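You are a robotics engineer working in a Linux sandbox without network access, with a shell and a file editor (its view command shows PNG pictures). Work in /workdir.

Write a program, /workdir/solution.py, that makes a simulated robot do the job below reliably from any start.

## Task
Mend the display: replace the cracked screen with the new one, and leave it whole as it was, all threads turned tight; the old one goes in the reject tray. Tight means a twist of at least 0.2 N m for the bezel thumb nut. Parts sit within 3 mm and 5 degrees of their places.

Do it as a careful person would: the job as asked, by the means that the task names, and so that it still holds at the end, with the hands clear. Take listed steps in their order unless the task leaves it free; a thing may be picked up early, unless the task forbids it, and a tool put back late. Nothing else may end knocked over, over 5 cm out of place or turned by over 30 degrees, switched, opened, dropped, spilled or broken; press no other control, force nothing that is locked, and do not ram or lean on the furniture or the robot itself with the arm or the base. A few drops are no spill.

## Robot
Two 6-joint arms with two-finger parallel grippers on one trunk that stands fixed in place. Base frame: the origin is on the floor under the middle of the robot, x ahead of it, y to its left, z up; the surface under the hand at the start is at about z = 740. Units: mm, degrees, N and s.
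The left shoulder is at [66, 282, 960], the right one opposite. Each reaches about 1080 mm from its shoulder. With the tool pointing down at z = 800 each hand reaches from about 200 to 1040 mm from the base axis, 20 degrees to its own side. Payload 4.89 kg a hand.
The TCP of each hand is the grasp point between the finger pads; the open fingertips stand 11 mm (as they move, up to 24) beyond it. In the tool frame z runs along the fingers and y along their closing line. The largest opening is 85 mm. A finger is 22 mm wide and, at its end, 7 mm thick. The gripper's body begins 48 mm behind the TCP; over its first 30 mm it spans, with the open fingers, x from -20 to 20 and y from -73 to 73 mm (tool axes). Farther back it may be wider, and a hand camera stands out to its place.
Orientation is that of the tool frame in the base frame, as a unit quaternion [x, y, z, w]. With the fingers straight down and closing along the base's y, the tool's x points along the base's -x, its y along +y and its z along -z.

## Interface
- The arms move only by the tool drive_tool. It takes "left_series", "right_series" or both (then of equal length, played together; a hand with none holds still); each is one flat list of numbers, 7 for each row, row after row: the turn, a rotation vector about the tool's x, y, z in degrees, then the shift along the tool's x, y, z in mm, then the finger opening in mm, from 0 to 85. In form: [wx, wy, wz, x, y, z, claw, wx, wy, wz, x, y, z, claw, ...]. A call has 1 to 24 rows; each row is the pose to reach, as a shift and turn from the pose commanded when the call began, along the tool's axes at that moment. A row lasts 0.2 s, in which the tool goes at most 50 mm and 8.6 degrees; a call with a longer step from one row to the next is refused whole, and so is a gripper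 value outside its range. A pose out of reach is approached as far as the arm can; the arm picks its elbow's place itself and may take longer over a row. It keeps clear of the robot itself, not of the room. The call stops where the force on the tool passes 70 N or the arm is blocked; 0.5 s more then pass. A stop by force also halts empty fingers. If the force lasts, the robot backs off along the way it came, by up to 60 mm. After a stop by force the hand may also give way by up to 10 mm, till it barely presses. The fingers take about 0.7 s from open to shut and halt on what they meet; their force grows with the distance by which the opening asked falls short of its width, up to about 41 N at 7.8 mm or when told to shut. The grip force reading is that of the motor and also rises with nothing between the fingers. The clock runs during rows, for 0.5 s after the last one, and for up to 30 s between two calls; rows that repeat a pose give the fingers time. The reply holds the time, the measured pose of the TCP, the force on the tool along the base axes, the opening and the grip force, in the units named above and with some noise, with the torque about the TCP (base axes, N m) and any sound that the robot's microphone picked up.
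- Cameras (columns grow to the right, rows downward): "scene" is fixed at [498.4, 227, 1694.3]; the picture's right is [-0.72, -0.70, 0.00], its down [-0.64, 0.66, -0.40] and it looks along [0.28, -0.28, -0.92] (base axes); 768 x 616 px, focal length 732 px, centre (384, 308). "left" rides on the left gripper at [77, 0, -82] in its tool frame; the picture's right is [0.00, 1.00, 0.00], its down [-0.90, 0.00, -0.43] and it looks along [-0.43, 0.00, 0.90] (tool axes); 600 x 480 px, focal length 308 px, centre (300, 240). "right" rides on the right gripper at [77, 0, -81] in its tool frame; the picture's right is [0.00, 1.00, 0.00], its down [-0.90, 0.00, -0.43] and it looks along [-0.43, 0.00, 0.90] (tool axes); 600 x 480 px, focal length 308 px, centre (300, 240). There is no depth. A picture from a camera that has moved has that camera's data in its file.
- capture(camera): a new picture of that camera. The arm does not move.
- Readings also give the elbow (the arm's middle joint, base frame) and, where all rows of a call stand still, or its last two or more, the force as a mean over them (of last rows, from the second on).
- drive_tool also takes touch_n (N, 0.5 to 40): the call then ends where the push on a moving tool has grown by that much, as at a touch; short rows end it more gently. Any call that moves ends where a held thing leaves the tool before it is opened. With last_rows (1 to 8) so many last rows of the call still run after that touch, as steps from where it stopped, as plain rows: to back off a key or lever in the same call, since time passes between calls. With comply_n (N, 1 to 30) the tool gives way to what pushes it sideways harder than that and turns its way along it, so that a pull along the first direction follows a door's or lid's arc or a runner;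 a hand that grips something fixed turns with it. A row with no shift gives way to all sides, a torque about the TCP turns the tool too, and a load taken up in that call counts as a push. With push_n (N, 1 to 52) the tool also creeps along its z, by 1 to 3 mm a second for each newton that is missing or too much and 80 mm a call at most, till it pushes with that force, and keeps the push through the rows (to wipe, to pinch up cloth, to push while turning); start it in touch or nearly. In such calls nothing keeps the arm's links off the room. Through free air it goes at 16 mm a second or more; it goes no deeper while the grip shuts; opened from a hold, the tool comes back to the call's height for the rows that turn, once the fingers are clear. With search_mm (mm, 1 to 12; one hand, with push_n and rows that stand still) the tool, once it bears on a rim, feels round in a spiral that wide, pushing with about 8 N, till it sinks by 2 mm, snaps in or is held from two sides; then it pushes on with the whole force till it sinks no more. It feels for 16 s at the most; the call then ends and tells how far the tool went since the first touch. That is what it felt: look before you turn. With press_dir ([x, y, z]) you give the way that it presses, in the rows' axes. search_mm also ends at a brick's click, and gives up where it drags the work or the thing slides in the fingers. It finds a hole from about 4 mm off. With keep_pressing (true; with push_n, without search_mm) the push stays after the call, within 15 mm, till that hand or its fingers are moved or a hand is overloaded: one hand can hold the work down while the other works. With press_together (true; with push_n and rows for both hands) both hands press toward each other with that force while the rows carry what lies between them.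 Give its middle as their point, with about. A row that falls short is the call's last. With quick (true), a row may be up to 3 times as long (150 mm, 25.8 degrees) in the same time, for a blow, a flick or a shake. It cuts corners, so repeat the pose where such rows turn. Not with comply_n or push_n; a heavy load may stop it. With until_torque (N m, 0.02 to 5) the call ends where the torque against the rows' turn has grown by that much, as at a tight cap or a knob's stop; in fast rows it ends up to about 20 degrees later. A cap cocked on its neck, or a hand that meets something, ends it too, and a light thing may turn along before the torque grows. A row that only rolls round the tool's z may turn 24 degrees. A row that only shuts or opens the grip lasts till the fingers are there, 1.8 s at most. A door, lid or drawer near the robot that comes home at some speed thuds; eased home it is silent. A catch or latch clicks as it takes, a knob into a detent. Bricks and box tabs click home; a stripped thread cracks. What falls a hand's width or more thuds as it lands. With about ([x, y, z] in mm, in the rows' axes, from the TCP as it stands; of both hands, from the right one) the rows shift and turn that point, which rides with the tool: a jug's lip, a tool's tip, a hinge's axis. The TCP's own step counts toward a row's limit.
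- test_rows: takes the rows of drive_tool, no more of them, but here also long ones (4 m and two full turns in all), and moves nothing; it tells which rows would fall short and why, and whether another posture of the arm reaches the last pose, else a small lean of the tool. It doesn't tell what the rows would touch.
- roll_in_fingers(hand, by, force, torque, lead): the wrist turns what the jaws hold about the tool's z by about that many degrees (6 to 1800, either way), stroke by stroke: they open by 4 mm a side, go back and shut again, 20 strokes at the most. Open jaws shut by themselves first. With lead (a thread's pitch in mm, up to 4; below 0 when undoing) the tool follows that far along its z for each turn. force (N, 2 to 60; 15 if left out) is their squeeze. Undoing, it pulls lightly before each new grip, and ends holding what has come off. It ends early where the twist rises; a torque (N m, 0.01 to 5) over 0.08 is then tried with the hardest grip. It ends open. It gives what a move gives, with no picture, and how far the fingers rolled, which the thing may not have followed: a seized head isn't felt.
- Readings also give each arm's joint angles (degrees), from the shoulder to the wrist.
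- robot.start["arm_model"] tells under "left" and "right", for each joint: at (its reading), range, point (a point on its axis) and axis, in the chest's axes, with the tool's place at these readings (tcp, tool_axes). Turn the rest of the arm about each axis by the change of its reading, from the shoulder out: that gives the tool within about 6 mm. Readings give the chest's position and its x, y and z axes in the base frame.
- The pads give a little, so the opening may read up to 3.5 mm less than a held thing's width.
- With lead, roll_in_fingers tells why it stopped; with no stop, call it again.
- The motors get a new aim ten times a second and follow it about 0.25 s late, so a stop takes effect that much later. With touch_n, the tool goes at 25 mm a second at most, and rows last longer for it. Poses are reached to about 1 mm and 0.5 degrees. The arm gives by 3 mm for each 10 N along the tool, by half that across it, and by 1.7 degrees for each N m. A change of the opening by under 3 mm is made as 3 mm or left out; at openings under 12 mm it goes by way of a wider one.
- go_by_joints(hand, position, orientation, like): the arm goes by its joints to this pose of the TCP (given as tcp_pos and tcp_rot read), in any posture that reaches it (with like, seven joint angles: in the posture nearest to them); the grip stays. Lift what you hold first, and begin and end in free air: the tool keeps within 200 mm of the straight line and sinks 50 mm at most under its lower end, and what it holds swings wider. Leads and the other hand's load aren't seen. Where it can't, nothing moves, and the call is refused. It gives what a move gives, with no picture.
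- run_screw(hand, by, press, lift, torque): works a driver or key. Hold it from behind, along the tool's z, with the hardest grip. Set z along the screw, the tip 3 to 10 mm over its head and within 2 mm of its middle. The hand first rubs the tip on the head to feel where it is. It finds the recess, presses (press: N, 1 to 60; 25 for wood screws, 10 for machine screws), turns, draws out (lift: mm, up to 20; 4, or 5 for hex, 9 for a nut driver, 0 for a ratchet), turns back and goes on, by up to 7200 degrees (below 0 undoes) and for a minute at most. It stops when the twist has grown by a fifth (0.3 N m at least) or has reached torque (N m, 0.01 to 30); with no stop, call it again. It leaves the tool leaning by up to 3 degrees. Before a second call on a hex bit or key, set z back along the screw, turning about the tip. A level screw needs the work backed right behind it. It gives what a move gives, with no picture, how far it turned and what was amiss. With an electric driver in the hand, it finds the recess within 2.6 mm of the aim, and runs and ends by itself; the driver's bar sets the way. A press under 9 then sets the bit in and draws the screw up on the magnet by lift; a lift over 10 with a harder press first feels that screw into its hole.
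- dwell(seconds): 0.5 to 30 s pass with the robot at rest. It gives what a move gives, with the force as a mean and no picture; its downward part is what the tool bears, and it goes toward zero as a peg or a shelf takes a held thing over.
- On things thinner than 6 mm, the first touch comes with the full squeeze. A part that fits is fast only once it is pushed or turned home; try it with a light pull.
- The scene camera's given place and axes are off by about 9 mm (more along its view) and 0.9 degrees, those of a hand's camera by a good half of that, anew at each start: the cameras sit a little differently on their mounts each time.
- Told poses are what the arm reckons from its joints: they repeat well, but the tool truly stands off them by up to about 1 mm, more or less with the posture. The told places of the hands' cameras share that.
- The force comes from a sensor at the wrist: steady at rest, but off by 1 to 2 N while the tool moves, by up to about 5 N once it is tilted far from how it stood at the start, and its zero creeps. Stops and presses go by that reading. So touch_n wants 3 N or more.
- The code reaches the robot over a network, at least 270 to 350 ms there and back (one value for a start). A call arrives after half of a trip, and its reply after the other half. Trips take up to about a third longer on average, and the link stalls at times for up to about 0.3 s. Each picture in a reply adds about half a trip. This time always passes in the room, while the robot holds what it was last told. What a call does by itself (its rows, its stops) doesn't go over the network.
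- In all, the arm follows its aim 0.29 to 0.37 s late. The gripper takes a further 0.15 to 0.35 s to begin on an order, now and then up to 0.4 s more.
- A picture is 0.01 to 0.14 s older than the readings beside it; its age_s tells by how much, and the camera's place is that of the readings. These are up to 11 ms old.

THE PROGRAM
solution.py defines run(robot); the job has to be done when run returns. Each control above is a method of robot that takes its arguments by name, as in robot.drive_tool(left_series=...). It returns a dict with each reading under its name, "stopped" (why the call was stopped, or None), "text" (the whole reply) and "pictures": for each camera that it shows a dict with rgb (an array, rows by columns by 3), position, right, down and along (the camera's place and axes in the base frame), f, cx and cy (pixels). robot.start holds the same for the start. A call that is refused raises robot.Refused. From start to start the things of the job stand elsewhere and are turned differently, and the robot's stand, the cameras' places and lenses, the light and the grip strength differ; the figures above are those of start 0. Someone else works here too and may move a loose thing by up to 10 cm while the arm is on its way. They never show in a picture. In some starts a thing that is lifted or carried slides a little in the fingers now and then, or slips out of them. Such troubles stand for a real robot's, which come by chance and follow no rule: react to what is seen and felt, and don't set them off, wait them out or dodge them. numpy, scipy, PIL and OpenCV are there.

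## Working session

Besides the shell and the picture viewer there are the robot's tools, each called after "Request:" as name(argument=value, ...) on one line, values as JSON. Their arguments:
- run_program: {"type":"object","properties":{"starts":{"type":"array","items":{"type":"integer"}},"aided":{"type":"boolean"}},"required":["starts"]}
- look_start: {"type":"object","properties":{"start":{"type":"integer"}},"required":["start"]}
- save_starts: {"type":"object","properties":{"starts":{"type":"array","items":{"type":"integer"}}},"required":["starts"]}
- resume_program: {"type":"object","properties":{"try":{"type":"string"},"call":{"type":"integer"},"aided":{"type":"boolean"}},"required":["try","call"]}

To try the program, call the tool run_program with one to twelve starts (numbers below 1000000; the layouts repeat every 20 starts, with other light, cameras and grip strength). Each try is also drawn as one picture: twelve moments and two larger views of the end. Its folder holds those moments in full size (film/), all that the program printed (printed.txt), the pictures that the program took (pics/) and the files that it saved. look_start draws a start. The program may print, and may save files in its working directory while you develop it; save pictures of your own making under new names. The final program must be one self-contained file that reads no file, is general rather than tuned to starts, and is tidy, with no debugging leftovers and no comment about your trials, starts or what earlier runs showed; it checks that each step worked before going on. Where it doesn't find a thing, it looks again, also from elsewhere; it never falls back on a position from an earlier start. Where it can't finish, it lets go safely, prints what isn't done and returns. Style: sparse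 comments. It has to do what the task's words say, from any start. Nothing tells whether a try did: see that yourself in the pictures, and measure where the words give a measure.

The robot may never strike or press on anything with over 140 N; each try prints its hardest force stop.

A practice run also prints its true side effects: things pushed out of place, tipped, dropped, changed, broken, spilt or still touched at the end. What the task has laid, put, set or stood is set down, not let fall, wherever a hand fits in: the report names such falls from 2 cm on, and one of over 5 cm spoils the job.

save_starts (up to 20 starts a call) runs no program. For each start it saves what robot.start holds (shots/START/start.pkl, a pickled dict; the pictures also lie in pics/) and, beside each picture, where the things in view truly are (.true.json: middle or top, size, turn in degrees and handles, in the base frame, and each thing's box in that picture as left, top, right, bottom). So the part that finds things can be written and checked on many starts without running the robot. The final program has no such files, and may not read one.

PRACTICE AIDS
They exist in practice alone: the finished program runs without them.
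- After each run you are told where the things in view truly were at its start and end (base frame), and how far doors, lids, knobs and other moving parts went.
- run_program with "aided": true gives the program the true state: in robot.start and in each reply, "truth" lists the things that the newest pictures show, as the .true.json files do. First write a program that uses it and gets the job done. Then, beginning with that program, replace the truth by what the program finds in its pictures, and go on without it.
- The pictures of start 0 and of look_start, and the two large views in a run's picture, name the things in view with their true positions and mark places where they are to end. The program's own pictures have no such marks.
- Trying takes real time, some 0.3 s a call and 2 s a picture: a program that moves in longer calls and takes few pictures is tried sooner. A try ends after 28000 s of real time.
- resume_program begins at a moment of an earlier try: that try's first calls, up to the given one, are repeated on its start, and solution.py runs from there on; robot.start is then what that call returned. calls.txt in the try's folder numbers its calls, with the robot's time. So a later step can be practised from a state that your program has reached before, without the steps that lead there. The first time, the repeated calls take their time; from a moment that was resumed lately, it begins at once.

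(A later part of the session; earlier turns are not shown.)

Request:
run_program(starts=[0,2,3,4,6,8,9,10,11,12,14,15], aided=true)

```text
start 0: the program ran to its end; ended at 1414 s after 616 calls; force stops 0; side effects: none; picture: runs/022_start0/film.png
truly, at the start (base frame, mm): new screen middle [703.0, -185.0, 763.0], turned -90.0 degrees; display window middle [763.0, 75.0, 779.0], turned -90.0 degrees; display bezel middle [763.0, 75.0, 777.0], turned -90.0 degrees; bezel thumb nut middle [763.0, 159.0, 796.0], turned -90.0 degrees; bezel thumb nut middle [763.0, -9.0, 796.0], turned -90.0 degrees; cracked screen middle [763.0, 75.0, 772.0], turned -90.0 degrees; reject tray top [843.0, -185.0, 754.0], turned -90.0 degrees; reject tray middle [843.0, -185.0, 763.0], turned -90.0 degrees; display housing middle [763.0, 75.0, 774.0], turned -90.0 degrees; display work board middle [803.0, 75.0, 766.0], turned -90.0 degrees
truly, at the end (base frame, mm): new screen middle [763.0, 74.0, 772.0], turned -91.0 degrees; display window middle [763.0, 74.0, 779.0], turned -91.0 degrees; display bezel middle [763.0, 73.0, 777.0], turned -91.0 degrees; bezel thumb nut middle [764.0, 158.0, 796.0], turned -97.0 degrees; bezel thumb nut middle [762.0, -10.0, 796.0], turned 43.0 degrees; cracked screen middle [843.0, -186.0, 758.0], turned -90.0 degrees; reject tray top [843.0, -185.0, 754.0], turned -90.0 degrees; reject tray middle [843.0, -185.0, 763.0], turned -90.0 degrees; display housing middle [763.0, 74.0, 774.0], turned -91.0 degrees; display work board middle [803.0, 75.0, 766.0], turned -90.0 degrees
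Setback: the bezel slipped out of the fingers.
Setback: the window slipped out of the fingers.
Setback: the cracked screen slipped out of the fingers.
Setback: the window slipped out of the fingers.
Setback: the bezel slipped out of the fingers.
The display is mended.
sim 1413.7 real 2440 calls 616

start 2: the program ran to its end; ended at 1244 s after 585 calls; force stops 0; side effects: none; picture: runs/022_start2/film.png
truly, at the start (base frame, mm): new screen middle [603.0, -185.0, 763.0], turned -90.0 degrees; display window middle [663.0, 75.0, 779.0], turned -90.0 degrees; display bezel middle [663.0, 75.0, 777.0], turned -90.0 degrees; bezel thumb nut middle [663.0, 159.0, 796.0], turned -90.0 degrees; bezel thumb nut middle [663.0, -9.0, 796.0], turned -90.0 degrees; cracked screen middle [663.0, 75.0, 772.0], turned -90.0 degrees; reject tray top [743.0, -185.0, 754.0], turned -90.0 degrees; display housing middle [663.0, 75.0, 774.0], turned -90.0 degrees; display work board middle [703.0, 75.0, 766.0], turned -90.0 degrees; reject tray middle [743.0, -185.0, 763.0], turned -90.0 degrees
truly, at the end (base frame, mm): new screen middle [663.0, 75.0, 772.0], turned -90.0 degrees; display window middle [663.0, 75.0, 779.0], turned -91.0 degrees; display bezel middle [662.0, 75.0, 777.0], turned -91.0 degrees; bezel thumb nut middle [664.0, 159.0, 795.0], turned 91.0 degrees; bezel thumb nut middle [662.0, -9.0, 796.0], turned 39.0 degrees; cracked screen middle [743.0, -186.0, 758.0], turned -90.0 degrees; reject tray top [743.0, -185.0, 754.0], turned -90.0 degrees; reject tray middle [743.0, -185.0, 763.0], turned -90.0 degrees; display housing middle [663.0, 75.0, 774.0], turned -91.0 degrees; display work board middle [703.0, 75.0,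 766.0], turned -90.0 degrees
Setback: the bezel slipped out of the fingers.
Setback: the window slipped out of the fingers.
Setback: the cracked screen slipped out of the fingers.
Setback: the bezel slipped out of the fingers.
The display is mended.
sim 1244.3 real 2142 calls 585

start 3: the program ran to its end; ended at 2143 s after 883 calls; force stops 0; side effects: none; picture: runs/022_start3/film.png
truly, at the start (base frame, mm): new screen middle [653.0, -185.0, 763.0], turned -90.0 degrees; display window middle [713.0, 75.0, 779.0], turned -90.0 degrees; display bezel middle [713.0, 75.0, 777.0], turned -90.0 degrees; bezel thumb nut middle [713.0, 159.0, 796.0], turned -90.0 degrees; bezel thumb nut middle [713.0, -9.0, 796.0], turned -90.0 degrees; cracked screen middle [713.0, 75.0, 772.0], turned -90.0 degrees; reject tray top [793.0, -185.0, 754.0], turned -90.0 degrees; display housing middle [713.0, 75.0, 774.0], turned -90.0 degrees; display work board middle [753.0, 75.0, 766.0], turned -90.0 degrees; display leaflet middle [1033.0, 75.0, 873.0], turned -90.0 degrees; reject tray middle [793.0, -185.0, 763.0], turned -90.0 degrees
truly, at the end (base frame, mm): new screen middle [712.0, 74.0, 772.0], turned -90.0 degrees; display window middle [712.0, 74.0, 779.0], turned -90.0 degrees; display bezel middle [711.0, 74.0, 777.0], turned -90.0 degrees; bezel thumb nut middle [712.0, 158.0, 795.0], turned 172.0 degrees; bezel thumb nut middle [712.0, -10.0, 796.0], turned -39.0 degrees; cracked screen middle [793.0, -186.0, 758.0], turned -90.0 degrees; reject tray top [793.0, -185.0, 754.0], turned -90.0 degrees; reject tray middle [793.0, -185.0, 763.0], turned -90.0 degrees; display housing middle [712.0, 74.0, 774.0], turned -90.0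 degrees; display work board middle [753.0, 75.0, 766.0], turned -90.0 degrees
Setback: the right nut slipped out of the fingers.
Setback: the fingers met something beside the right nut.
Setback: the right nut slipped out of the fingers.
Setback: the left nut slipped out of the fingers.
Setback: the fingers met something beside the left nut.
Setback: the fingers met something beside the left nut.
Setback: the fingers met something beside the left nut.
Setback: something came along with the new screen.
Setback: the left nut slipped out of the fingers.
Setback: the left nut slipped out of the fingers.
Setback: the fingers met something beside the left nut.
Setback: the right nut slipped out of the fingers.
Setback: the right nut slipped out of the fingers.
The display is mended.
sim 2142.5 real 3714 calls 883

start 4: the program ran to its end; ended at 1542 s after 705 calls; force stops 0; side effects: none; picture: runs/022_start4/film.png
truly, at the start (base frame, mm): new screen middle [653.0, -235.0, 763.0], turned -90.0 degrees; display window middle [713.0, 25.0, 779.0], turned -90.0 degrees; display bezel middle [713.0, 25.0, 777.0], turned -90.0 degrees; bezel thumb nut middle [713.0, 109.0, 796.0], turned -90.0 degrees; bezel thumb nut middle [713.0, -59.0, 796.0], turned -90.0 degrees; cracked screen middle [713.0, 25.0, 772.0], turned -90.0 degrees; reject tray top [793.0, -235.0, 754.0], turned -90.0 degrees; reject tray middle [793.0, -235.0, 763.0], turned -90.0 degrees; display housing middle [713.0, 25.0, 774.0], turned -90.0 degrees; display work board middle [753.0, 25.0, 766.0], turned -90.0 degrees
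truly, at the end (base frame, mm): new screen middle [713.0, 25.0, 772.0], turned -90.0 degrees; display window middle [713.0, 25.0, 779.0], turned -91.0 degrees; display bezel middle [712.0, 26.0, 777.0], turned -91.0 degrees; bezel thumb nut middle [714.0, 109.0, 795.0], turned 102.0 degrees; bezel thumb nut middle [712.0, -59.0, 796.0], turned 44.0 degrees; cracked screen middle [793.0, -234.0, 758.0], turned -90.0 degrees; reject tray top [793.0, -235.0, 754.0], turned -90.0 degrees; reject tray middle [793.0, -235.0, 763.0], turned -90.0 degrees; display housing middle [713.0, 25.0, 774.0], turned -91.0 degrees; display work board middle [753.0, 25.0, 766.0], turned -90.0 degrees
Setback: the bezel slipped out of the fingers.
Setback: the window slipped out of the fingers.
Setback: the cracked screen slipped out of the fingers.
Setback: the fingers met something beside the cracked screen.
Setback: the new screen slipped out of the fingers.
Setback: the window slipped out of the fingers.
Setback: the bezel slipped out of the fingers.
The display is mended.
sim 1541.4 real 2767 calls 705

start 6: the program ran to its end; ended at 1756 s after 775 calls; force stops 0; side effects: none; picture: runs/022_start6/film.png
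truly, at the start (base frame, mm): new screen middle [703.0, -185.0, 763.0], turned -90.0 degrees; display window middle [763.0, 75.0, 779.0], turned -90.0 degrees; display bezel middle [763.0, 75.0, 777.0], turned -90.0 degrees; bezel thumb nut middle [763.0, 159.0, 796.0], turned -90.0 degrees; bezel thumb nut middle [763.0, -9.0, 796.0], turned -90.0 degrees; cracked screen middle [763.0, 75.0, 772.0], turned -90.0 degrees; reject tray top [843.0, -185.0, 754.0], turned -90.0 degrees; reject tray middle [843.0, -185.0, 763.0], turned -90.0 degrees
truly, at the end (base frame, mm): new screen middle [763.0, 75.0, 772.0], turned -91.0 degrees; display window middle [762.0, 75.0, 779.0], turned -91.0 degrees; display bezel middle [762.0, 75.0, 777.0], turned -91.0 degrees; bezel thumb nut middle [764.0, 159.0, 795.0], turned 88.0 degrees; bezel thumb nut middle [762.0, -9.0, 796.0], turned -111.0 degrees; cracked screen middle [844.0, -186.0, 758.0], turned -90.0 degrees; reject tray top [843.0, -185.0, 754.0], turned -90.0 degrees; reject tray middle [843.0, -185.0, 763.0], turned -90.0 degrees; display housing middle [763.0, 75.0, 774.0], turned -91.0 degrees; display work board middle [803.0, 75.0, 766.0], turned -90.0 degrees
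Setback: the window slipped out of the fingers.
Setback: the cracked screen slipped out of the fingers.
Setback: the new screen slipped out of the fingers.
Setback: the fingers met something beside the new screen.
Setback: the window slipped out of the fingers.
Setback: the bezel slipped out of the fingers.
Setback: the fingers met something beside the right nut.
Setback: the fingers met something beside the right nut.
The display is mended.
sim 1755.9 real 3133 calls 775

start 8: the program ran to its end; ended at 1904 s after 828 calls; force stops 0; side effects: none; picture: runs/022_start8/film.png
truly, at the start (base frame, mm): new screen middle [603.0, -185.0, 763.0], turned -90.0 degrees; display window middle [663.0, 75.0, 779.0], turned -90.0 degrees; display bezel middle [663.0, 75.0, 777.0], turned -90.0 degrees; bezel thumb nut middle [663.0, 159.0, 796.0], turned -90.0 degrees; bezel thumb nut middle [663.0, -9.0, 796.0], turned -90.0 degrees; cracked screen middle [663.0, 75.0, 772.0], turned -90.0 degrees; reject tray top [743.0, -185.0, 754.0], turned -90.0 degrees; display housing middle [663.0, 75.0, 774.0], turned -90.0 degrees; display work board middle [703.0, 75.0, 766.0], turned -90.0 degrees; reject tray middle [743.0, -185.0, 763.0], turned -90.0 degrees; display leaflet middle [983.0, 75.0, 873.0], turned -90.0 degrees
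truly, at the end (base frame, mm): new screen middle [662.0, 74.0, 772.0], turned -90.0 degrees; display window middle [662.0, 74.0, 779.0], turned -90.0 degrees; display bezel middle [662.0, 74.0, 777.0], turned -90.0 degrees; bezel thumb nut middle [663.0, 158.0, 795.0], turned 55.0 degrees; bezel thumb nut middle [662.0, -10.0, 796.0], turned -139.0 degrees; cracked screen middle [743.0, -186.0, 758.0], turned -90.0 degrees; reject tray top [743.0, -185.0, 754.0], turned -90.0 degrees; reject tray middle [743.0, -185.0, 763.0], turned -90.0 degrees; display housing middle [662.0, 74.0, 774.0], turned -90.0 degrees; display work board middle [703.0, 75.0, 766.0], turned -90.0 degrees
Setback: the right nut slipped out of the fingers.
Setback: the left nut slipped out of the fingers.
Setback: the left nut slipped out of the fingers.
Setback: the left nut slipped out of the fingers.
Setback: the fingers met something beside the left nut.
Setback: the right nut slipped out of the fingers.
Setback: the right nut slipped out of the fingers.
Setback: the fingers met something beside the right nut.
The display is mended.
sim 1903.4 real 3379 calls 828

start 9: the program ran to its end; ended at 1451 s after 672 calls; force stops 0; side effects: none; picture: runs/022_start9/film.png
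truly, at the start (base frame, mm): new screen middle [753.0, -185.0, 763.0], turned -90.0 degrees; display window middle [813.0, 75.0, 779.0], turned -90.0 degrees; display bezel middle [813.0, 75.0, 777.0], turned -90.0 degrees; bezel thumb nut middle [813.0, 159.0, 796.0], turned -90.0 degrees; bezel thumb nut middle [813.0, -9.0, 796.0], turned -90.0 degrees; cracked screen middle [813.0, 75.0, 772.0], turned -90.0 degrees; reject tray top [866.0, -162.0, 754.0], turned -103.0 degrees; reject tray middle [866.0, -162.0, 763.0], turned -103.0 degrees; display housing middle [813.0, 75.0, 774.0], turned -90.0 degrees; display work board middle [853.0, 75.0, 766.0], turned -90.0 degrees
truly, at the end (base frame, mm): new screen middle [813.0, 74.0, 772.0], turned -90.0 degrees; display window middle [813.0, 74.0, 779.0], turned -91.0 degrees; display bezel middle [812.0, 74.0, 777.0], turned -91.0 degrees; bezel thumb nut middle [814.0, 158.0, 795.0], turned 97.0 degrees; bezel thumb nut middle [812.0, -10.0, 796.0], turned 51.0 degrees; cracked screen middle [866.0, -162.0, 758.0], turned -102.0 degrees; reject tray top [866.0, -162.0, 754.0], turned -103.0 degrees; reject tray middle [866.0, -162.0, 763.0], turned -103.0 degrees; display housing middle [813.0, 74.0, 774.0], turned -91.0 degrees; display work board middle [853.0, 75.0, 766.0], turned -90.0 degrees
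Setback: the bezel slipped out of the fingers.
Setback: the cracked screen slipped out of the fingers.
Setback: the cracked screen slipped out of the fingers.
Setback: the new screen slipped out of the fingers.
Setback: the window slipped out of the fingers.
Setback: the window slipped out of the fingers.
Setback: the bezel slipped out of the fingers.
The display is mended.
sim 1451.1 real 2575 calls 672

start 10: the program ran to its end; ended at 1303 s after 602 calls; force stops 0; side effects: none; picture: runs/022_start10/film.png
truly, at the start (base frame, mm): new screen middle [653.0, -235.0, 763.0], turned -90.0 degrees; display window middle [713.0, 25.0, 779.0], turned -90.0 degrees; display bezel middle [713.0, 25.0, 777.0], turned -90.0 degrees; bezel thumb nut middle [713.0, 109.0, 796.0], turned -90.0 degrees; bezel thumb nut middle [713.0, -59.0, 796.0], turned -90.0 degrees; cracked screen middle [713.0, 25.0, 772.0], turned -90.0 degrees; reject tray top [793.0, -235.0, 754.0], turned -90.0 degrees; reject tray middle [793.0, -235.0, 763.0], turned -90.0 degrees; display housing middle [713.0, 25.0, 774.0], turned -90.0 degrees; display work board middle [753.0, 25.0, 766.0], turned -90.0 degrees
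truly, at the end (base frame, mm): new screen middle [713.0, 26.0, 772.0], turned -90.0 degrees; display window middle [712.0, 26.0, 779.0], turned -91.0 degrees; display bezel middle [712.0, 26.0, 777.0], turned -90.0 degrees; bezel thumb nut middle [714.0, 110.0, 795.0], turned 96.0 degrees; bezel thumb nut middle [712.0, -58.0, 796.0], turned 50.0 degrees; cracked screen middle [793.0, -235.0, 758.0], turned -90.0 degrees; reject tray top [793.0, -235.0, 754.0], turned -90.0 degrees; reject tray middle [793.0, -235.0, 763.0], turned -90.0 degrees; display housing middle [713.0, 26.0, 774.0], turned -90.0 degrees; display work board middle [753.0, 25.0, 766.0], turned -90.0 degrees
Setback: the bezel slipped out of the fingers.
Setback: the window slipped out of the fingers.
Setback: the new screen slipped out of the fingers.
Setback: the window slipped out of the fingers.
The display is mended.
sim 1302.6 real 2224 calls 602

start 11: the program ran to its end; ended at 1877 s after 824 calls; force stops 0; side effects: none; picture: runs/022_start11/film.png
truly, at the start (base frame, mm): new screen middle [703.0, -185.0, 763.0], turned -90.0 degrees; display window middle [763.0, 75.0, 779.0], turned -90.0 degrees; display bezel middle [763.0, 75.0, 777.0], turned -90.0 degrees; bezel thumb nut middle [763.0, 159.0, 796.0], turned -90.0 degrees; bezel thumb nut middle [763.0, -9.0, 796.0], turned -90.0 degrees; cracked screen middle [763.0, 75.0, 772.0], turned -90.0 degrees; reject tray top [843.0, -185.0, 754.0], turned -90.0 degrees; reject tray middle [843.0, -185.0, 763.0], turned -90.0 degrees; display housing middle [763.0, 75.0, 774.0], turned -90.0 degrees; display work board middle [803.0, 75.0, 766.0], turned -90.0 degrees
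truly, at the end (base frame, mm): new screen middle [762.0, 74.0, 772.0], turned -90.0 degrees; display window middle [762.0, 74.0, 779.0], turned -90.0 degrees; display bezel middle [761.0, 74.0, 777.0], turned -90.0 degrees; bezel thumb nut middle [762.0, 158.0, 795.0], turned 168.0 degrees; bezel thumb nut middle [762.0, -10.0, 796.0], turned 130.0 degrees; cracked screen middle [843.0, -185.0, 758.0], turned -90.0 degrees; reject tray top [843.0, -185.0, 754.0], turned -90.0 degrees; reject tray middle [843.0, -185.0, 763.0], turned -90.0 degrees; display housing middle [762.0, 74.0, 774.0], turned -90.0 degrees; display work board middle [803.0, 75.0, 766.0], turned -90.0 degrees
Setback: the right nut slipped out of the fingers.
Setback: the left nut slipped out of the fingers.
Setback: the left nut slipped out of the fingers.
Setback: the left nut slipped out of the fingers.
Setback: the fingers met something beside the left nut.
Setback: the right nut slipped out of the fingers.
Setback: the right nut slipped out of the fingers.
Setback: the fingers met something beside the right nut.
The display is mended.
sim 1876.4 real 3286 calls 824

start 12: the program ran to its end; ended at 1764 s after 797 calls; force stops 0; side effects: none; picture: runs/022_start12/film.png
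truly, at the start (base frame, mm): new screen middle [603.0, -185.0, 763.0], turned -90.0 degrees; display window middle [663.0, 75.0, 779.0], turned -90.0 degrees; display bezel middle [663.0, 75.0, 777.0], turned -90.0 degrees; bezel thumb nut middle [663.0, 159.0, 796.0], turned -90.0 degrees; bezel thumb nut middle [663.0, -9.0, 796.0], turned -90.0 degrees; cracked screen middle [663.0, 75.0, 772.0], turned -90.0 degrees; reject tray top [743.0, -185.0, 754.0], turned -90.0 degrees; display housing middle [663.0, 75.0, 774.0], turned -90.0 degrees; display work board middle [703.0, 75.0, 766.0], turned -90.0 degrees; reject tray middle [743.0, -185.0, 763.0], turned -90.0 degrees
truly, at the end (base frame, mm): new screen middle [662.0, 74.0, 772.0], turned -90.0 degrees; display window middle [663.0, 75.0, 779.0], turned -90.0 degrees; display bezel middle [663.0, 74.0, 777.0], turned -90.0 degrees; bezel thumb nut middle [663.0, 158.0, 796.0], turned -96.0 degrees; bezel thumb nut middle [662.0, -10.0, 795.0], turned 109.0 degrees; cracked screen middle [755.0, -184.0, 758.0], turned -91.0 degrees; reject tray top [755.0, -184.0, 754.0], turned -92.0 degrees; reject tray middle [755.0, -184.0, 763.0], turned -92.0 degrees; display housing middle [662.0, 74.0, 774.0], turned -90.0 degrees; display work board middle [703.0, 75.0, 766.0], turned -90.0 degrees
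Setback: the bezel slipped out of the fingers.
Setback: the window slipped out of the fingers.
Setback: the cracked screen slipped out of the fingers.
Setback: the fingers met something beside the cracked screen.
Setback: the fingers missed the cracked screen.
Setback: the new screen slipped out of the fingers.
Setback: the fingers met something beside the new screen.
Setback: the window slipped out of the fingers.
Setback: the bezel slipped out of the fingers.
Setback: the fingers met something beside the right nut.
Setback: the fingers met something beside the right nut.
The display is mended.
sim 1763.4 real 3079 calls 797

start 14: the program ran to its end; ended at 889 s after 396 calls; force stops 0; side effects: none; picture: runs/022_start14/film.png
truly, at the start (base frame, mm): new screen middle [803.0, -235.0, 763.0], turned -90.0 degrees; display window middle [863.0, 25.0, 779.0], turned -90.0 degrees; display bezel middle [863.0, 25.0, 777.0], turned -90.0 degrees; bezel thumb nut middle [863.0, 109.0, 796.0], turned -90.0 degrees; bezel thumb nut middle [863.0, -59.0, 796.0], turned -90.0 degrees; cracked screen middle [863.0, 25.0, 772.0], turned -90.0 degrees; reject tray top [943.0, -235.0, 754.0], turned -90.0 degrees; display housing middle [863.0, 25.0, 774.0], turned -90.0 degrees; reject tray middle [943.0, -235.0, 763.0], turned -90.0 degrees
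truly, at the end (base frame, mm): new screen middle [803.0, -235.0, 763.0], turned -90.0 degrees; display window middle [865.0, 276.0, 761.0], turned -90.0 degrees; display bezel middle [948.0, 277.0, 767.0], turned -90.0 degrees; bezel thumb nut middle [784.0, 109.0, 760.0], turned 177.0 degrees; bezel thumb nut middle [784.0, -59.0, 760.0], turned -31.0 degrees; cracked screen middle [964.0, -113.0, 754.0], turned -113.0 degrees; reject tray top [984.0, -246.0, 754.0], turned -112.0 degrees; reject tray middle [984.0, -246.0, 763.0], turned -112.0 degrees; display housing middle [863.0, 25.0, 774.0], turned -90.0 degrees; display work board middle [903.0, 25.0, 766.0], turned -90.0 degrees
Setback: the window slipped out of the fingers.
Setback: the cracked screen slipped out of the fingers.
Setback: the fingers met something beside the cracked screen.
Setback: the fingers met something beside the cracked screen.
Setback: the fingers met something beside the cracked screen.
Setback: the fingers missed the cracked screen.
Setback: the fingers met something beside the cracked screen.
Setback: the fingers met something beside the cracked screen.
Setback: the fingers met something beside the cracked screen.
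Setback: the fingers met something beside the cracked screen.
Setback: the fingers met something beside the cracked screen.
Setback: the fingers met something beside the cracked screen.
Setback: the fingers met something beside the cracked screen.
Setback: the fingers met something beside the cracked screen.
Setback: the fingers met something beside the cracked screen.
Giving up: 14 setbacks in one step.
Not done: put the cracked screen in the tray; put the new screen in; put the window back; put the bezel back; screw the left nut on; screw the right nut on; turn the right nut snug; tighten the left nut; tighten the right nut; check the left nut.
sim 888.4 real 1238 calls 396

start 15: the program ran to its end; ended at 2064 s after 878 calls; force stops 0; side effects: none; picture: runs/022_start15/film.png
truly, at the start (base frame, mm): new screen middle [653.0, -185.0, 763.0], turned -90.0 degrees; display window middle [713.0, 75.0, 779.0], turned -90.0 degrees; display bezel middle [713.0, 75.0, 777.0], turned -90.0 degrees; bezel thumb nut middle [713.0, 159.0, 796.0], turned -90.0 degrees; bezel thumb nut middle [713.0, -9.0, 796.0], turned -90.0 degrees; cracked screen middle [713.0, 75.0, 772.0], turned -90.0 degrees; reject tray top [793.0, -185.0, 754.0], turned -90.0 degrees; display housing middle [713.0, 75.0, 774.0], turned -90.0 degrees; display work board middle [753.0, 75.0, 766.0], turned -90.0 degrees; reject tray middle [793.0, -185.0, 763.0], turned -90.0 degrees
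truly, at the end (base frame, mm): new screen middle [713.0, 74.0, 772.0], turned -91.0 degrees; display window middle [713.0, 74.0, 779.0], turned -91.0 degrees; display bezel middle [714.0, 74.0, 777.0], turned -91.0 degrees; bezel thumb nut middle [714.0, 158.0, 796.0], turned 77.0 degrees; bezel thumb nut middle [712.0, -10.0, 795.0], turned 104.0 degrees; cracked screen middle [793.0, -185.0, 758.0], turned -90.0 degrees; reject tray top [793.0, -185.0, 754.0], turned -90.0 degrees; reject tray middle [793.0, -185.0, 763.0], turned -90.0 degrees; display housing middle [713.0, 74.0, 774.0], turned -91.0 degrees; display work board middle [753.0, 75.0, 766.0], turned -90.0 degrees
Setback: the right nut slipped out of the fingers.
Setback: the fingers met something beside the right nut.
Setback: the right nut slipped out of the fingers.
Setback: the left nut slipped out of the fingers.
Setback: the fingers met something beside the left nut.
Setback: the left nut slipped out of the fingers.
Setback: the left nut slipped out of the fingers.
Setback: the left nut slipped out of the fingers.
Setback: the fingers met something beside the left nut.
Setback: the right nut slipped out of the fingers.
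Setback: the right nut slipped out of the fingers.
The display is mended.
sim 2063.5 real 3640 calls 878
```

```bash
cd /workdir; ls dev runs | head -100; wc -l dev/vision.py dev/arm.py dev/job.py
```

```text
dev:
arm.py
arm_v2.py
arm_v3.py
arm_v4.py
arm_v6.py
brief.sh
build.py
calls.sh
cases.py
crop.py
debug.py
dims.py
drops.py
job.py
job_v2.py
job_v3.py
job_v4.py
job_v6.py
lib0.py
m0.npy
meas.py
mid.sh
mont.py
nutcases.py
off.py
sum.sh
t1.py
t10.py
t11.py
t12.py
t13.py
t14.py
t15.py
t16.py
t17.py
t18.py
t19.py
t2.py
t20.py
t21.py
t22.py
t23.py
t24.py
t25.py
t26.py
t27.py
t28.py
t29.py
t3.py
t30.py
t31.py
t32.py
t33.py
t34.py
t35.py
t36.py
t37.py
t38.py
t39.py
t4.py
t40.py
t41.py
t42.py
t43.py
t5.py
t6.py
t7.py
t8.py
t9.py
util.py
vision.py
vision_old.py
vision_v2.py
vision_v3.py
vision_v4.py
vision_v5.py
vision_v6.py
x_drop.py
x_tight.py

runs:
002_start0
003_start0
004_start0
005_start0
006_start0
007_start0
007_start3
007_start5
008_start0
008_start14
009_start0
009_start14
009_start9
010_start0
010_start1
010_start14
010_start2
010_start3
  505 dev/vision.py
  173 dev/arm.py
  598 dev/job.py
 1276 total
```

```bash
cd /workdir; cat dev/vision.py
```

```text
"""Replace the cracked screen of the shelf display. Units: mm, degrees, N."""
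from contextlib import suppress

import cv2
import numpy as np
from scipy.optimize import least_squares
from scipy.spatial.transform import Rotation as Rot

# Heights above the work board.
PCB_TOP, SCREEN_TOP, WINDOW_TOP, BEZEL_TOP, STUD_TOP, NUT_TOP = 18, 27, 32, 36, 48, 56
CRADLE_TOP, RAIL_TOP, TRAY_FLOOR, TRAY_RIM = 32, 9, 4, 26
TABLE, CLEAR = -10, NUT_TOP + 30
BOARD_Z = 750.0
STUD, HEAD, BOSS = 84.0, 12.0, 7.0
PITCH, THREAD, PILOT = 1.0, 6.4, 5.7
SNUG, ENOUGH, TIGHT = 0.11, 0.26, 0.33
STROKE, NUT_GAP = 330.0, 38.0
TRIES = 14

UP = np.array([0.0, 0.0, 1.0])
FREE = (6, 6, 6, 3, 3, 4)
LEVEL = (6, 6, 0.001, 0.001, 0.001, 4)
HELD = (6, 6, 6, 0.001, 4, 4)
SLID = (0.001, 0.5, 4, 0.001, 0.001, 0.001)
UPRIGHT = (6, 6, 6, 0.001, 0.001, 0.001)
FLIP = Rot.from_euler("x", 180, degrees=True)


class Failed(Exception):
    """The job cannot go on."""


class Retry(Exception):
    """The step has to begin again by looking for its part."""


# ---------------------------------------------------------------- geometry

class Pose:
    def __init__(self, p, R):
        self.p, self.R = np.array(p, float), R

    def __mul__(self, other):
        return Pose(self.at(other.p), self.R * other.R)

    def inv(self):
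        return Pose(-self.R.inv().apply(self.p), self.R.inv())

    def at(self, points):
        return np.asarray(points, float) @ self.R.as_matrix().T + self.p

    def nudged(self, step):
        return self * Pose(step[:3], Rot.from_rotvec(step[3:], degrees=True))

    def shifted(self, x=0.0, y=0.0, z=0.0):
        return Pose(self.at([x, y, z]), self.R)

    def raised(self, height):
        return Pose(self.p + UP * height, self.R)

    def at_height(self, z):
        return self.raised(z - self.p[2])

    def facing(self, heading):
        """The same pose of a symmetric part, its x axis nearest to the heading."""
        return self if abs(wrap(self.yaw - heading)) <= 90 else self.nudged([0, 0, 0, 0, 0, 180])

    @property
    def yaw(self):
        x = self.R.apply([1, 0, 0])
        return np.degrees(np.arctan2(x[1], x[0])) % 360

    @property
    def slopes(self):
        """How steeply the x and the y axis rise."""
        return np.degrees(np.arcsin(self.R.as_matrix()[2, :2]))

    @property
    def tilt(self):
        return np.degrees(np.arccos(np.clip(self.R.apply(UP)[2], -1, 1)))


def wrap(angle):
    return (angle + 180) % 360 - 180


def unit(v):
    return v / (np.linalg.norm(v, axis=-1, keepdims=True) + 1e-9)


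def flat(p, yaw):
    return Pose(p, Rot.from_euler("z", yaw, degrees=True))


def hanging(p, heading):
    """A tool pose with the fingers down and the camera toward the heading."""
    return Pose(p, flat(p, heading).R * FLIP)


def apart(a, b):
    return np.linalg.norm((a.p - b.p)[:2])


def box(xs, ys, zs):
    return np.array([(x, y, z) for x in xs for y in ys for z in zs], float)


def spiral(span, step):
    """The points of a square grid, from its middle outward."""
    steps = np.arange(-span, span + step / 2, step)
    return sorted(((x, y) for x in steps for y in steps), key=np.linalg.norm)


def tip(opening):
    """How far the fingertips stand beyond the TCP."""
    return np.sqrt(57.15 ** 2 - (opening / 2 - 5.7) ** 2) - 33.15


# ---------------------------------------------------------------- part models

BOARD_RGB = np.array([62.0, 95.0, 72.0])
LIGHT = np.array([1.0, 1.0, 1.0]) / 3
GREEN = np.array([-0.5, 1.0, -0.5])
BLUE = np.array([-0.5, -0.5, 1.0])
RED = np.array([1.0, 0.0, 0.0])
BLACK = -GREEN - [0.0, 0.5, 0.0]
ANY = np.zeros(3)


def line(a, b, out, tint, drop=0.0, step=2.5):
    """Edge points: place, outward normal, the colour that falls off outward, depth of the side face, direction."""
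    way = np.subtract(b, a)
    n = max(2, int(np.linalg.norm(way) / step) + 1)
    return np.column_stack([np.linspace(a, b, n), np.tile([*out, *tint, drop, *unit(way)], (n, 1))])


def frame(length, width, z, tint, drop=0.0, hole=False, corner=2.5, at=(0, 0)):
    l, w, s = length / 2, width / 2, -1 if hole else 1
    sides = [line((corner - l, k * w, z), (l - corner, k * w, z), (0, k * s, 0), tint, drop) for k in (-1, 1)]
    ends = [line((k * l, corner - w, z), (k * l, w - corner, z), (k * s, 0, 0), tint, drop, 1.2) for k in (-1, 1)]
    return np.vstack(sides + ends) + np.r_[at, np.zeros(11)]


def circle(x, z, radius, tint, n=40):
    a = np.arange(n) * 2 * np.pi / n
    out = np.column_stack([np.cos(a), np.sin(a), np.zeros(n)])
    return np.column_stack([out * radius + [x, 0, z], out, np.tile([*tint, 0.0], (n, 1)), np.cross(UP, out)])


class Kind:
    """A part, with its origin in the middle of its top face and x along its length.

    zones are bands (from, to, feature, weight) round its outline, for the coarse search at the given levels;
    rests are the heights of what it may lie flat on; bias makes up for the camera's slanted view of it in the hand.
    """

    def __init__(self, name, size, edges, zones=(), bite=0.0, least=0.6, slack=FREE, round_=False, pair=0.0,
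                 levels=(0,), rests=(0,), bias=0.0, margin=0.15):
        self.name, self.edges, self.zones, self.round, self.pair = name, np.vstack(edges), zones, round_, pair
        self.length, self.width, self.height, self.bias = *size, bias
        self.bite, self.slack, self.levels, self.rests = bite, slack, levels, rests
        self.least, self.sure = least, least + margin

    def outline(self, eye):
        return self.edges

    def distance(self, u, v):
        if self.round:
            return np.hypot(u, v) - self.width / 2
        return np.maximum(np.abs(u) - self.length / 2, np.abs(np.abs(v) - self.pair) - self.width / 2)

    def corners(self, margin=0.0):
        l, w = self.length / 2 + margin, self.width / 2 + margin
        return box((-l, l), (-w, w), (0, -self.height))


class Tumbled(Kind):
    """A nut that may lie any way up: the rims and flanks of its head and boss, as far as the eye sees them."""

    def outline(self, eye):
        side = np.cross(UP, unit(eye * [1, 1, 0]))
        flanks = [line(k * r * side - top * UP, k * r * side - foot * UP, k * side, ANY, step=1.2)
                  for r, top, foot in ((12.5, 1, HEAD - 1), (BOSS, HEAD + 1, 19)) for k in (-1, 1)]
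        edges = np.vstack([self.edges, *flanks]) if abs(unit(eye)[2]) < 0.95 else self.edges
        points = edges[:, None, :3]
        rays = points + unit(eye - points) * np.arange(2, 28, 1.5)[:, None]
        radius, depth = np.hypot(rays[..., 0], rays[..., 1]), -rays[..., 2]
        return edges[~((depth > 0.3) & (depth < 19.7) & (radius < np.where(depth < HEAD - 0.3, 12, BOSS - 0.4))).any(1)]


def nut_edges(x, z):
    return [circle(x, z + 0.6, 12.1, ANY), circle(x, z + 0.6, 3.85, -LIGHT, 20)]


BEZEL_EDGES = [frame(204.3, 55.3, 0, ANY, 15.3), frame(117, 34, 0, ANY, hole=True),
               circle(STUD, 0, 4.0, ANY, 32), circle(-STUD, 0, 4.0, ANY, 32)]
DISPLAY_EDGES = [frame(204.6, 55.6, 0, BLACK, 15.3), frame(117, 34, 0, -LIGHT, 3, hole=True),
                 *nut_edges(STUD, 20), *nut_edges(-STUD, 20)]
BEZEL_ZONES = [(-9, -1, "green", -0.4), (-9, -1, "light", -0.2), (4, 14, "green", 0.4)]
SCREEN_EDGES = [frame(119.7, 36.2, 0.3, LIGHT, hole=True)] + [
    line((-60, k * 21, 0), (60, k * 21, 0), (0, k, 0), ANY) for k in (-1, 1)]
RIM_EDGES = [frame(197.9, 49, 1.5, -RED, corner=4)] + [
    line((k * 66, -20, 14.3), (k * 66, 20, 14.3), (k, 0, 0), BLACK, 12.8, 1.2) for k in (-1, 1)]
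PAD_EDGES = [frame(18.2, 2.2, 1.5, RED, corner=0.8, at=(x, y)) for x in (-21, 21) for y in (-8, -2, 2, 8)]
WALL_EDGES = [line((k * 63.15, -18, 14.3), (k * 63.15, 18, 14.3), (-k, 0, 0), BLACK, 12.8, 1.2) for k in (-1, 1)]

LYING = {"levels": (0, 12, 25, 38), "rests": (0, TABLE, TRAY_FLOOR, RAIL_TOP)}

DISPLAY = Kind("display", (204, 55, 17), DISPLAY_EDGES, BEZEL_ZONES, least=0.45)
BEZEL = Kind("bezel", (204, 55, 17), BEZEL_EDGES, BEZEL_ZONES, bite=12.5, least=0.68, bias=-0.2, **LYING)
HOUSING = Kind("housing", (204, 55, 18), RIM_EDGES, slack=LEVEL)
EMPTY_HOUSING = Kind("empty housing", (204, 55, 18), RIM_EDGES + PAD_EDGES + WALL_EDGES, slack=LEVEL)
WINDOW = Kind("window", (125, 42, 5),
              [frame(125, 42.2, 1.3, BLUE, 3.3), frame(119, 35.9, 1.3, BLUE, 0.6, hole=True)],
              [(-4, 1, "blue", 0.6), (-16, -7, "blue", -0.2), (5, 12, "blue", -0.2)], bite=3.7,
              least=0.75, bias=-0.2, **LYING)
SCREEN = Kind("screen", (125, 42, 9), SCREEN_EDGES,
              [(-3, 0, "dark", -0.4), (-7, -3.5, "dark", 0.4), (-21, -3, "green", -0.3)], bite=6.0,
              least=0.75, bias=-0.6, **LYING)
NUT = Kind("nut", (26, 26, 20), nut_edges(0, 0),
           [(-8, -1, "green", -0.4), (3, 9, "green", 0.4), (-8, -2, "light", 0.2), (-13, -10, "light", -0.2),
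            (-13, 1, "busy", 1.0), (7, 15, "busy", -1.0)],
           bite=14.0, least=0.55, slack=UPRIGHT, round_=True,
           levels=(0, TABLE, BEZEL_TOP), rests=(0, TABLE, WINDOW_TOP, BEZEL_TOP))
NUT_RIMS = [circle(0, z, r, ANY, int(r * 4)) for z, r in ((0, 12.3), (-HEAD, 12.2), (-20, BOSS), (0, 3.8), (-20, 2.7))]
TUMBLED_NUT = Tumbled("tumbled nut", (26, 26, 20), NUT_RIMS, slack=(6, 6, 6, 10, 10, 0.001), round_=True)
STUD_END = Kind("stud", (6, 6, 30), [circle(0, 0, 2.1, LIGHT, 24)], least=0.7, slack=LEVEL, round_=True)
TRAY = Kind("tray", (180, 95, 26), [frame(180, 95, 0, -BLUE, TRAY_RIM, corner=12)],
            [(-14, -2, "yellow", 0.5), (-48, -14, "yellow", 0.2), (5, 16, "yellow", -0.3)],
            least=0.4, margin=0.45, slack=LEVEL)
RAILS = Kind("rails", (200, 8, 9), [frame(200, 8, 0, BLACK, 9, corner=1, at=(0, y)) for y in (-38.5, 38.5)],
             [(-4, 0, "green", -0.5), (7, 16, "green", 0.5)], least=0.3, slack=LEVEL, pair=38.5)


# ---------------------------------------------------------------- vision

def camera_pose(picture):
    axes = np.column_stack([picture[k] for k in ("right", "down", "along")])
    return Pose(picture["position"], Rot.from_matrix(axes))


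class View:
    """A picture, white-balanced on the green board, with its camera's corrected pose."""

    def __init__(self, picture, told=None, fix=np.zeros(6)):
        self.told = told or camera_pose(picture)
        self.camera = self.told.nudged(fix)
        self.f = picture["f"]
        self.centre = np.array([picture["cx"], picture["cy"]]) - 0.5
        rgb = np.asarray(picture["rgb"], np.float32)
        r, g, b = cv2.blur(rgb, (5, 5)).transpose(2, 0, 1)
        board = (g > 1.18 * r) & (g > 1.06 * b) & (g > 35)
        if board.mean() > 0.01:
            rgb = rgb * (BOARD_RGB / np.median(rgb[board], axis=0)).astype(np.float32)
        self.rgb = rgb
        self.clear = np.ones(rgb.shape[:2], np.float32)

    def project(self, points, camera=None):
        camera = camera or self.camera
        q = (points - camera.p) @ camera.R.as_matrix()
        return q[..., :2] / np.maximum(q[..., 2:], 1.0) * self.f + self.centre

    def hide(self, corners):
        hull = cv2.convexHull(self.project(corners).clip(-3000, 3000).round().astype(np.int32))
        cv2.fillConvexPoly(self.clear, hull, 0.0)

    def hide_gripper(self, tool, opening):
        w, t = opening / 2, tip(opening)
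        for k in (-1, 1):
            finger = np.vstack([box((-12, 12), (k * w, k * (w + 9)), (t + 1, t - 40)),
                                box((-14, 14), (k * w, k * (w + 22)), (t - 30, t - 60))])
            links = np.vstack([box((-20, 20), (k * (w + 2), k * (w + 30)), (t - 42, t - 60)),
                               box((-20, 20), (k * 20, k * 76), (-55,))])
            self.hide(tool.at(finger))
            self.hide(tool.at(links))
        self.hide(tool.at(box((-20, 20), (-45, 45), (-55, -62))))

    def sees(self, pixels):
        return sample(self.clear, pixels[None])[0] > 0.99

    def from_above(self, pose, half, step):
        """Colour features on a grid in the pose's plane, zero where it is not seen."""
        u, v = (np.arange(-(h // step), h // step + 1) * step for h in half)
        pixels = self.project(pose.at(np.stack(np.meshgrid(u, v, [0.0], indexing="ij"), -1)[:, :, 0]))
        rgb = sample(cv2.GaussianBlur(self.rgb, (0, 0), 0.7), pixels)
        seen = sample(self.clear, pixels) > 0.99
        light = rgb.mean(2) + 10
        green, blue = rgb @ GREEN / light, rgb @ BLUE / light
        contrast = cv2.morphologyEx(np.log(light + 10), cv2.MORPH_GRADIENT, np.ones((2, 2)))
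        features = {"light": np.clip(np.log(light / 86) / 0.5, -1, 1),
                    "dark": np.tanh((64 - light) / 14),
                    "green": np.tanh((green - 0.18) / 0.06) * (blue > -0.5) - (blue <= -0.5),
                    "blue": np.tanh((blue - 0.3) / 0.12),
                    "yellow": np.tanh((-blue - 0.5) / 0.15),
                    "busy": np.tanh(contrast / 0.3), "grey": light, "seen": 1.0}
        return {name: (image * seen).astype(np.float32) for name, image in features.items()}


def sample(image, pixels):
    return cv2.remap(image, pixels.astype(np.float32), None, cv2.INTER_LINEAR)


def candidates(views, kind, near, radius, turn, count=3):
    """The best coarse matches (score, pose) in the plane of a pose, within a radius and a turn of it."""
    step = 2.0
    size = int((np.hypot(kind.length, kind.width + 2 * kind.pair) / 2 + 16) / step)
    span = int(radius / step)
    half = (span + size + 0.5) * step
    features = [view.from_above(near, (half, half), step) for view in views]
    features = {name: np.mean([each[name] for each in features], 0) for name in features[0]}
    x, y = np.mgrid[-size:size + 1, -size:size + 1] * step
    yaws = np.zeros(1) if kind.round else np.arange(-(turn // 3), turn // 3 + 1) * 3
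    scores = []
    for yaw in np.radians(yaws):
        d = kind.distance(x * np.cos(yaw) + y * np.sin(yaw), y * np.cos(yaw) - x * np.sin(yaw))
        kernels = {}
        for low, high, feature, weight in kind.zones:
            zone = (d >= low) & (d <= high)
            kernels[feature] = kernels.get(feature, 0) + zone * weight / zone.sum()
        scores.append(sum(cv2.matchTemplate(features[f], k.astype(np.float32), cv2.TM_CCORR)
                          for f, k in kernels.items()))
    best, which = np.max(scores, 0), np.argmax(scores, 0)
    found = []
    for _ in range(count):
        i, j = np.unravel_index(best.argmax(), best.shape)
        found.append((best[i, j], near.nudged([(i - span) * step, (j - span) * step, 0, 0, 0, yaws[which[i, j]]])))
        cv2.circle(best, (int(j), int(i)), int(12 / step), -9.0, -1)
    return found


def find_edges(view, pose, edges, reach):
    """For each model point, the best matching edge within reach pixels across it."""
    points, out, tint = edges[:, :3].copy(), edges[:, 3:6], edges[:, 6:9]
    points[:, 2] -= edges[:, 9] * (((pose.inv().at(view.camera.p) - points) * out).sum(1) > 0)
    pixels = view.project(pose.at(points))
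    along = unit(view.project(pose.at(points + edges[:, 10:])) - pixels)
    normal = along[:, ::-1] * [1, -1]
    normal *= np.sign(((view.project(pose.at(points + out)) - pixels) * normal).sum(1))[:, None]
    s = np.arange(-reach - 1, reach + 1.01, 0.5)
    track = pixels[:, None] + s[:, None] * normal[:, None]
    colours = sum(sample(view.rgb, track + k * along[:, None]) for k in (-1.2, 0, 1.2)) / 3
    fall = colours[:, :-2] - colours[:, 2:]
    slope = np.where(tint.any(1)[:, None], (fall * tint[:, None]).sum(2), np.linalg.norm(fall, axis=2) * 0.6)
    s, inner = s[2:-2], slope[:, 1:-1]
    is_peak = (inner >= slope[:, :-2]) & (inner >= slope[:, 2:]) & (inner > 3)
    peaks = inner * is_peak * (sample(view.clear, track[:, 2:-2]) > 0.99)
    best = (np.sqrt(peaks) * (1 - 0.5 * (s / reach) ** 2)).argmax(1)
    rows = np.arange(len(points))
    a, b, c = (slope[rows, best + k] for k in range(3))
    offset = s[best] + 0.25 * (a - c) / np.minimum(a - 2 * b + c, -1e-6)
    seen = view.sees(pixels - 2 * normal) & view.sees(pixels + 2 * normal)
    return (points, normal, pixels + offset[:, None] * normal), seen, seen & (peaks[rows, best] > 0)


class Fit(Pose):
    """A fitted pose, the edges that it rests on, their share of those in sight, and their lead over the rest."""

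    def __init__(self, pose, view, edges, support, lead):
        super().__init__(pose.p, pose.R)
        self.view, self.edges, self.support, self.lead = view, edges, support, lead


def misses(view, pose, edges, camera=None):
    points, normal, pixels = edges
    return ((view.project(pose.at(points), camera) - pixels) * normal).sum(1)


def softened(r, scale):
    return np.sign(r) * np.sqrt(np.log1p((r / scale) ** 2)) * scale


def fit(view, kind, guess, slack=None, reaches=(8, 5, 3, 2), others=()):
    """Pull the part's edges onto one picture or more; slack says how far each of its six freedoms may go."""
    views, slack, step = (view, *others), np.array(slack or kind.slack, float), np.zeros(6)

    def all_misses(pose):
        return np.concatenate([misses(v, pose, e) for v, e in zip(views, edges)])

    for reach in reaches:
        pose = guess.nudged(step)
        outlines = [kind.outline(pose.inv().at(v.camera.p)) for v in views]
        edges, seen, hit = zip(*(find_edges(v, pose, outline, reach) for v, outline in zip(views, outlines)))
        seen, hit = np.concatenate(seen), np.concatenate(hit)
        r, *moved = (all_misses(guess.nudged(step + d))[hit] for d in np.eye(7, 6, -1) * 0.01)
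        slopes = (np.array(moved) - r) / 0.01
        change = np.zeros(6)
        for _ in range(25):
            weighted = slopes / (1 + ((r + change @ slopes) * 4 / reach) ** 2)
            change = -np.linalg.solve(weighted @ slopes.T + np.diag(slack ** -2), weighted @ r + step / slack ** 2)
        step = step + change
    pose = guess.nudged(step)
    good = hit & (np.abs(all_misses(pose)) < 1.2)
    ends = np.abs(np.vstack(outlines)[:, 3]) > 0.7
    support = min(good[k].sum() / max(seen[k].sum(), 0.3 * k.sum(), 1) for k in (ends, ~ends))
    result = Fit(pose, view, [e[good[:len(e)]] for e in edges[0]], support, 2 * good.sum() - seen.sum())
    result.dbg = (edges[0][0], seen, good, kind)  # DEBUG
    return result


def best_fit(view, kind, guesses, plausible=lambda pose: True, slack=None):
    """The first sure fit from these guesses, else the best fair one, else None."""
    best = None
    for guess in guesses:
        found = fit(view, kind, guess, slack)
        for _ in range(3):
            if found.support > 0.35 and (found.R.inv() * guess.R).magnitude() > 0.02:
                guess, found = found, fit(view, kind, found, slack)
        if found.support > (best.support if best else kind.least) and plausible(found):
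            best = found
        if best and best.support > kind.sure:
            break
    return best


def guesses_round(view, kind, near, radius, turn, heights):
    """Poses to start a fit from: where the part is expected, then coarse matches, level and tipped."""

    def matches(planes, radius, turn):
        found = [match for plane in planes for match in candidates([view], kind, plane, radius, turn)]
        return [pose for score, pose in sorted(found, key=lambda m: apart(m[1], near) / 1000 - m[0]) if score > 0.15]

    yield near
    level = matches([flat(near.p, near.yaw).at_height(z) for z in heights], radius, turn)
    yield from level[:8]
    if kind.slack is FREE:
        places = [pose for i, pose in enumerate(level) if all(apart(pose, other) > 30 for other in level[:i])]
        for rolls, pitches in (((0, 22, -22), (0, 12, -12, 24, -24)), ((40, -40, 55, -55), (0,))):
            for place in places[:3]:
                yield from matches([place.at_height(z).nudged([0, 0, 0, roll, pitch, 0]) for z in heights
                                    for roll in rolls for pitch in pitches], 24, 9)[:20]


def spot(view, kind, near, radius, turn, heights=None, plausible=lambda pose: True):
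    return best_fit(view, kind, guesses_round(view, kind, near, radius, turn, heights or [near.p[2]]), plausible)


def tumbled_nuts(views, near, radius, heights):
    """Fits of a nut that lies any way up near a place, the best first."""

    def best_at(p):
        guesses = [flat(p, azimuth).nudged([0, 0, 0, 0, tilt, 0]).shifted(z=HEAD / 2 + 2)
                   for tilt in (0, 51, 90, 180) for azimuth in range(0, 360, 30 if tilt % 180 else 360)]
        return max((fit(views[0], TUMBLED_NUT, guess, others=views[1:]) for guess in guesses), key=lambda f: f.lead)

    planes = [flat(near.p, 0).at_height(z) for z in heights]
    fits = [best_at(place.p) for plane in planes for _, place in candidates(views, NUT, plane, radius, 0, 4)]
    fits += [best_at(found.at([0, 0, -HEAD / 2])) for found in fits if found.support > 0.5]
    return sorted(fits, key=lambda found: -found.lead)


def levelled(found, kind, heights, rise=2.2, tilt=1.8):
    """The fit again with the part level, if it lies at one of these heights."""
    z = min(heights, key=lambda z: abs(z - found.p[2]))
    doubt = max(found.tilt / tilt, abs(z - found.p[2]) / rise / (1 + kind.round))
    if kind.slack is LEVEL or doubt > 3.5:
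        return found
    camera = found.view.camera.p
    p = camera + (found.p - camera) * (z - camera[2]) / (found.p[2] - camera[2])
    level = fit(found.view, kind, flat(p, found.yaw), LEVEL, (5, 3, 2))
    return level if level.support > found.support - (0.2 if doubt < 1 else 0.02) else found


def held_pose(view, kind, expected):
    """Where a part lies in the fingers. It is taken to have turned only if no slide along them explains the picture."""
    slid = [fit(view, kind, expected.shifted(z=z), SLID if kind.round else HELD, (3, 2, 2)) for z in range(-6, 7, 2)]
    found = max(slid, key=lambda pose: pose.support - 0.03 * np.linalg.norm(pose.p - expected.p))
    if kind.round:
        return found if found.support > 0.55 and np.linalg.norm(found.p - expected.p) > 2 else expected
    if found.support < 0.45:
        found = best_fit(view, kind, (expected.nudged([x, 0, 0, 0, turn, 0]) for x, turn in spiral(16, 4)), slack=HELD)
    if found and expected.tilt < 1:
        return levelled(found, kind, [expected.p[2]], 1.5, 0.8)
    return found or expected


def lies_at(view, kind, target):
    """Whether the part shows level at the target, or no pose near it explains the picture much better."""
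    level = fit(view, kind, target, LEVEL, (5, 3, 2))
    free = max((fit(view, kind, target.nudged([0, 0, abs(turn), 0, turn, 0])) for turn in (0, 3, -3)),
               key=lambda pose: pose.support)
    if free.support > kind.least and free.tilt < 1 and abs(free.p[2] - target.p[2]) < 1.4:
        level = free
    return apart(level, target) < 2.5 and level.support > max(0.5, free.support - 0.12)


def calibrate(fits, guess):
    """The camera correction with which all fits of one part agree, and the part's pose."""
    slack = np.array([20, 20, 0.01, 0.1, 0.1, 5, 8, 8, 8, 1.5, 1.5, 1.5])

    def cost(x):
        r = [misses(f.view, guess.nudged(x[:6]), f.edges, f.view.told.nudged(x[6:])) for f in fits]
        return np.r_[softened(np.concatenate(r), scale), x / slack]

    x = np.zeros(12)
    for scale in (20, 0.6):
        x = least_squares(cost, x, x_scale=np.minimum(slack, 1)).x
    return x[6:], guess.nudged(x[:6]), np.median(np.abs(cost(x)))


def crack_share(view, screen):
    """The share of a screen's face that thin bright lines cover."""
    face = view.from_above(screen, (52, 14), 0.5)
    seen = cv2.erode(face["seen"], np.ones((9, 9))) > 0
    ridges = cv2.morphologyEx(face["grey"], cv2.MORPH_TOPHAT, np.ones((7, 7)))
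    return ((ridges > 25) & seen).sum() / max(seen.sum(), 1)
```

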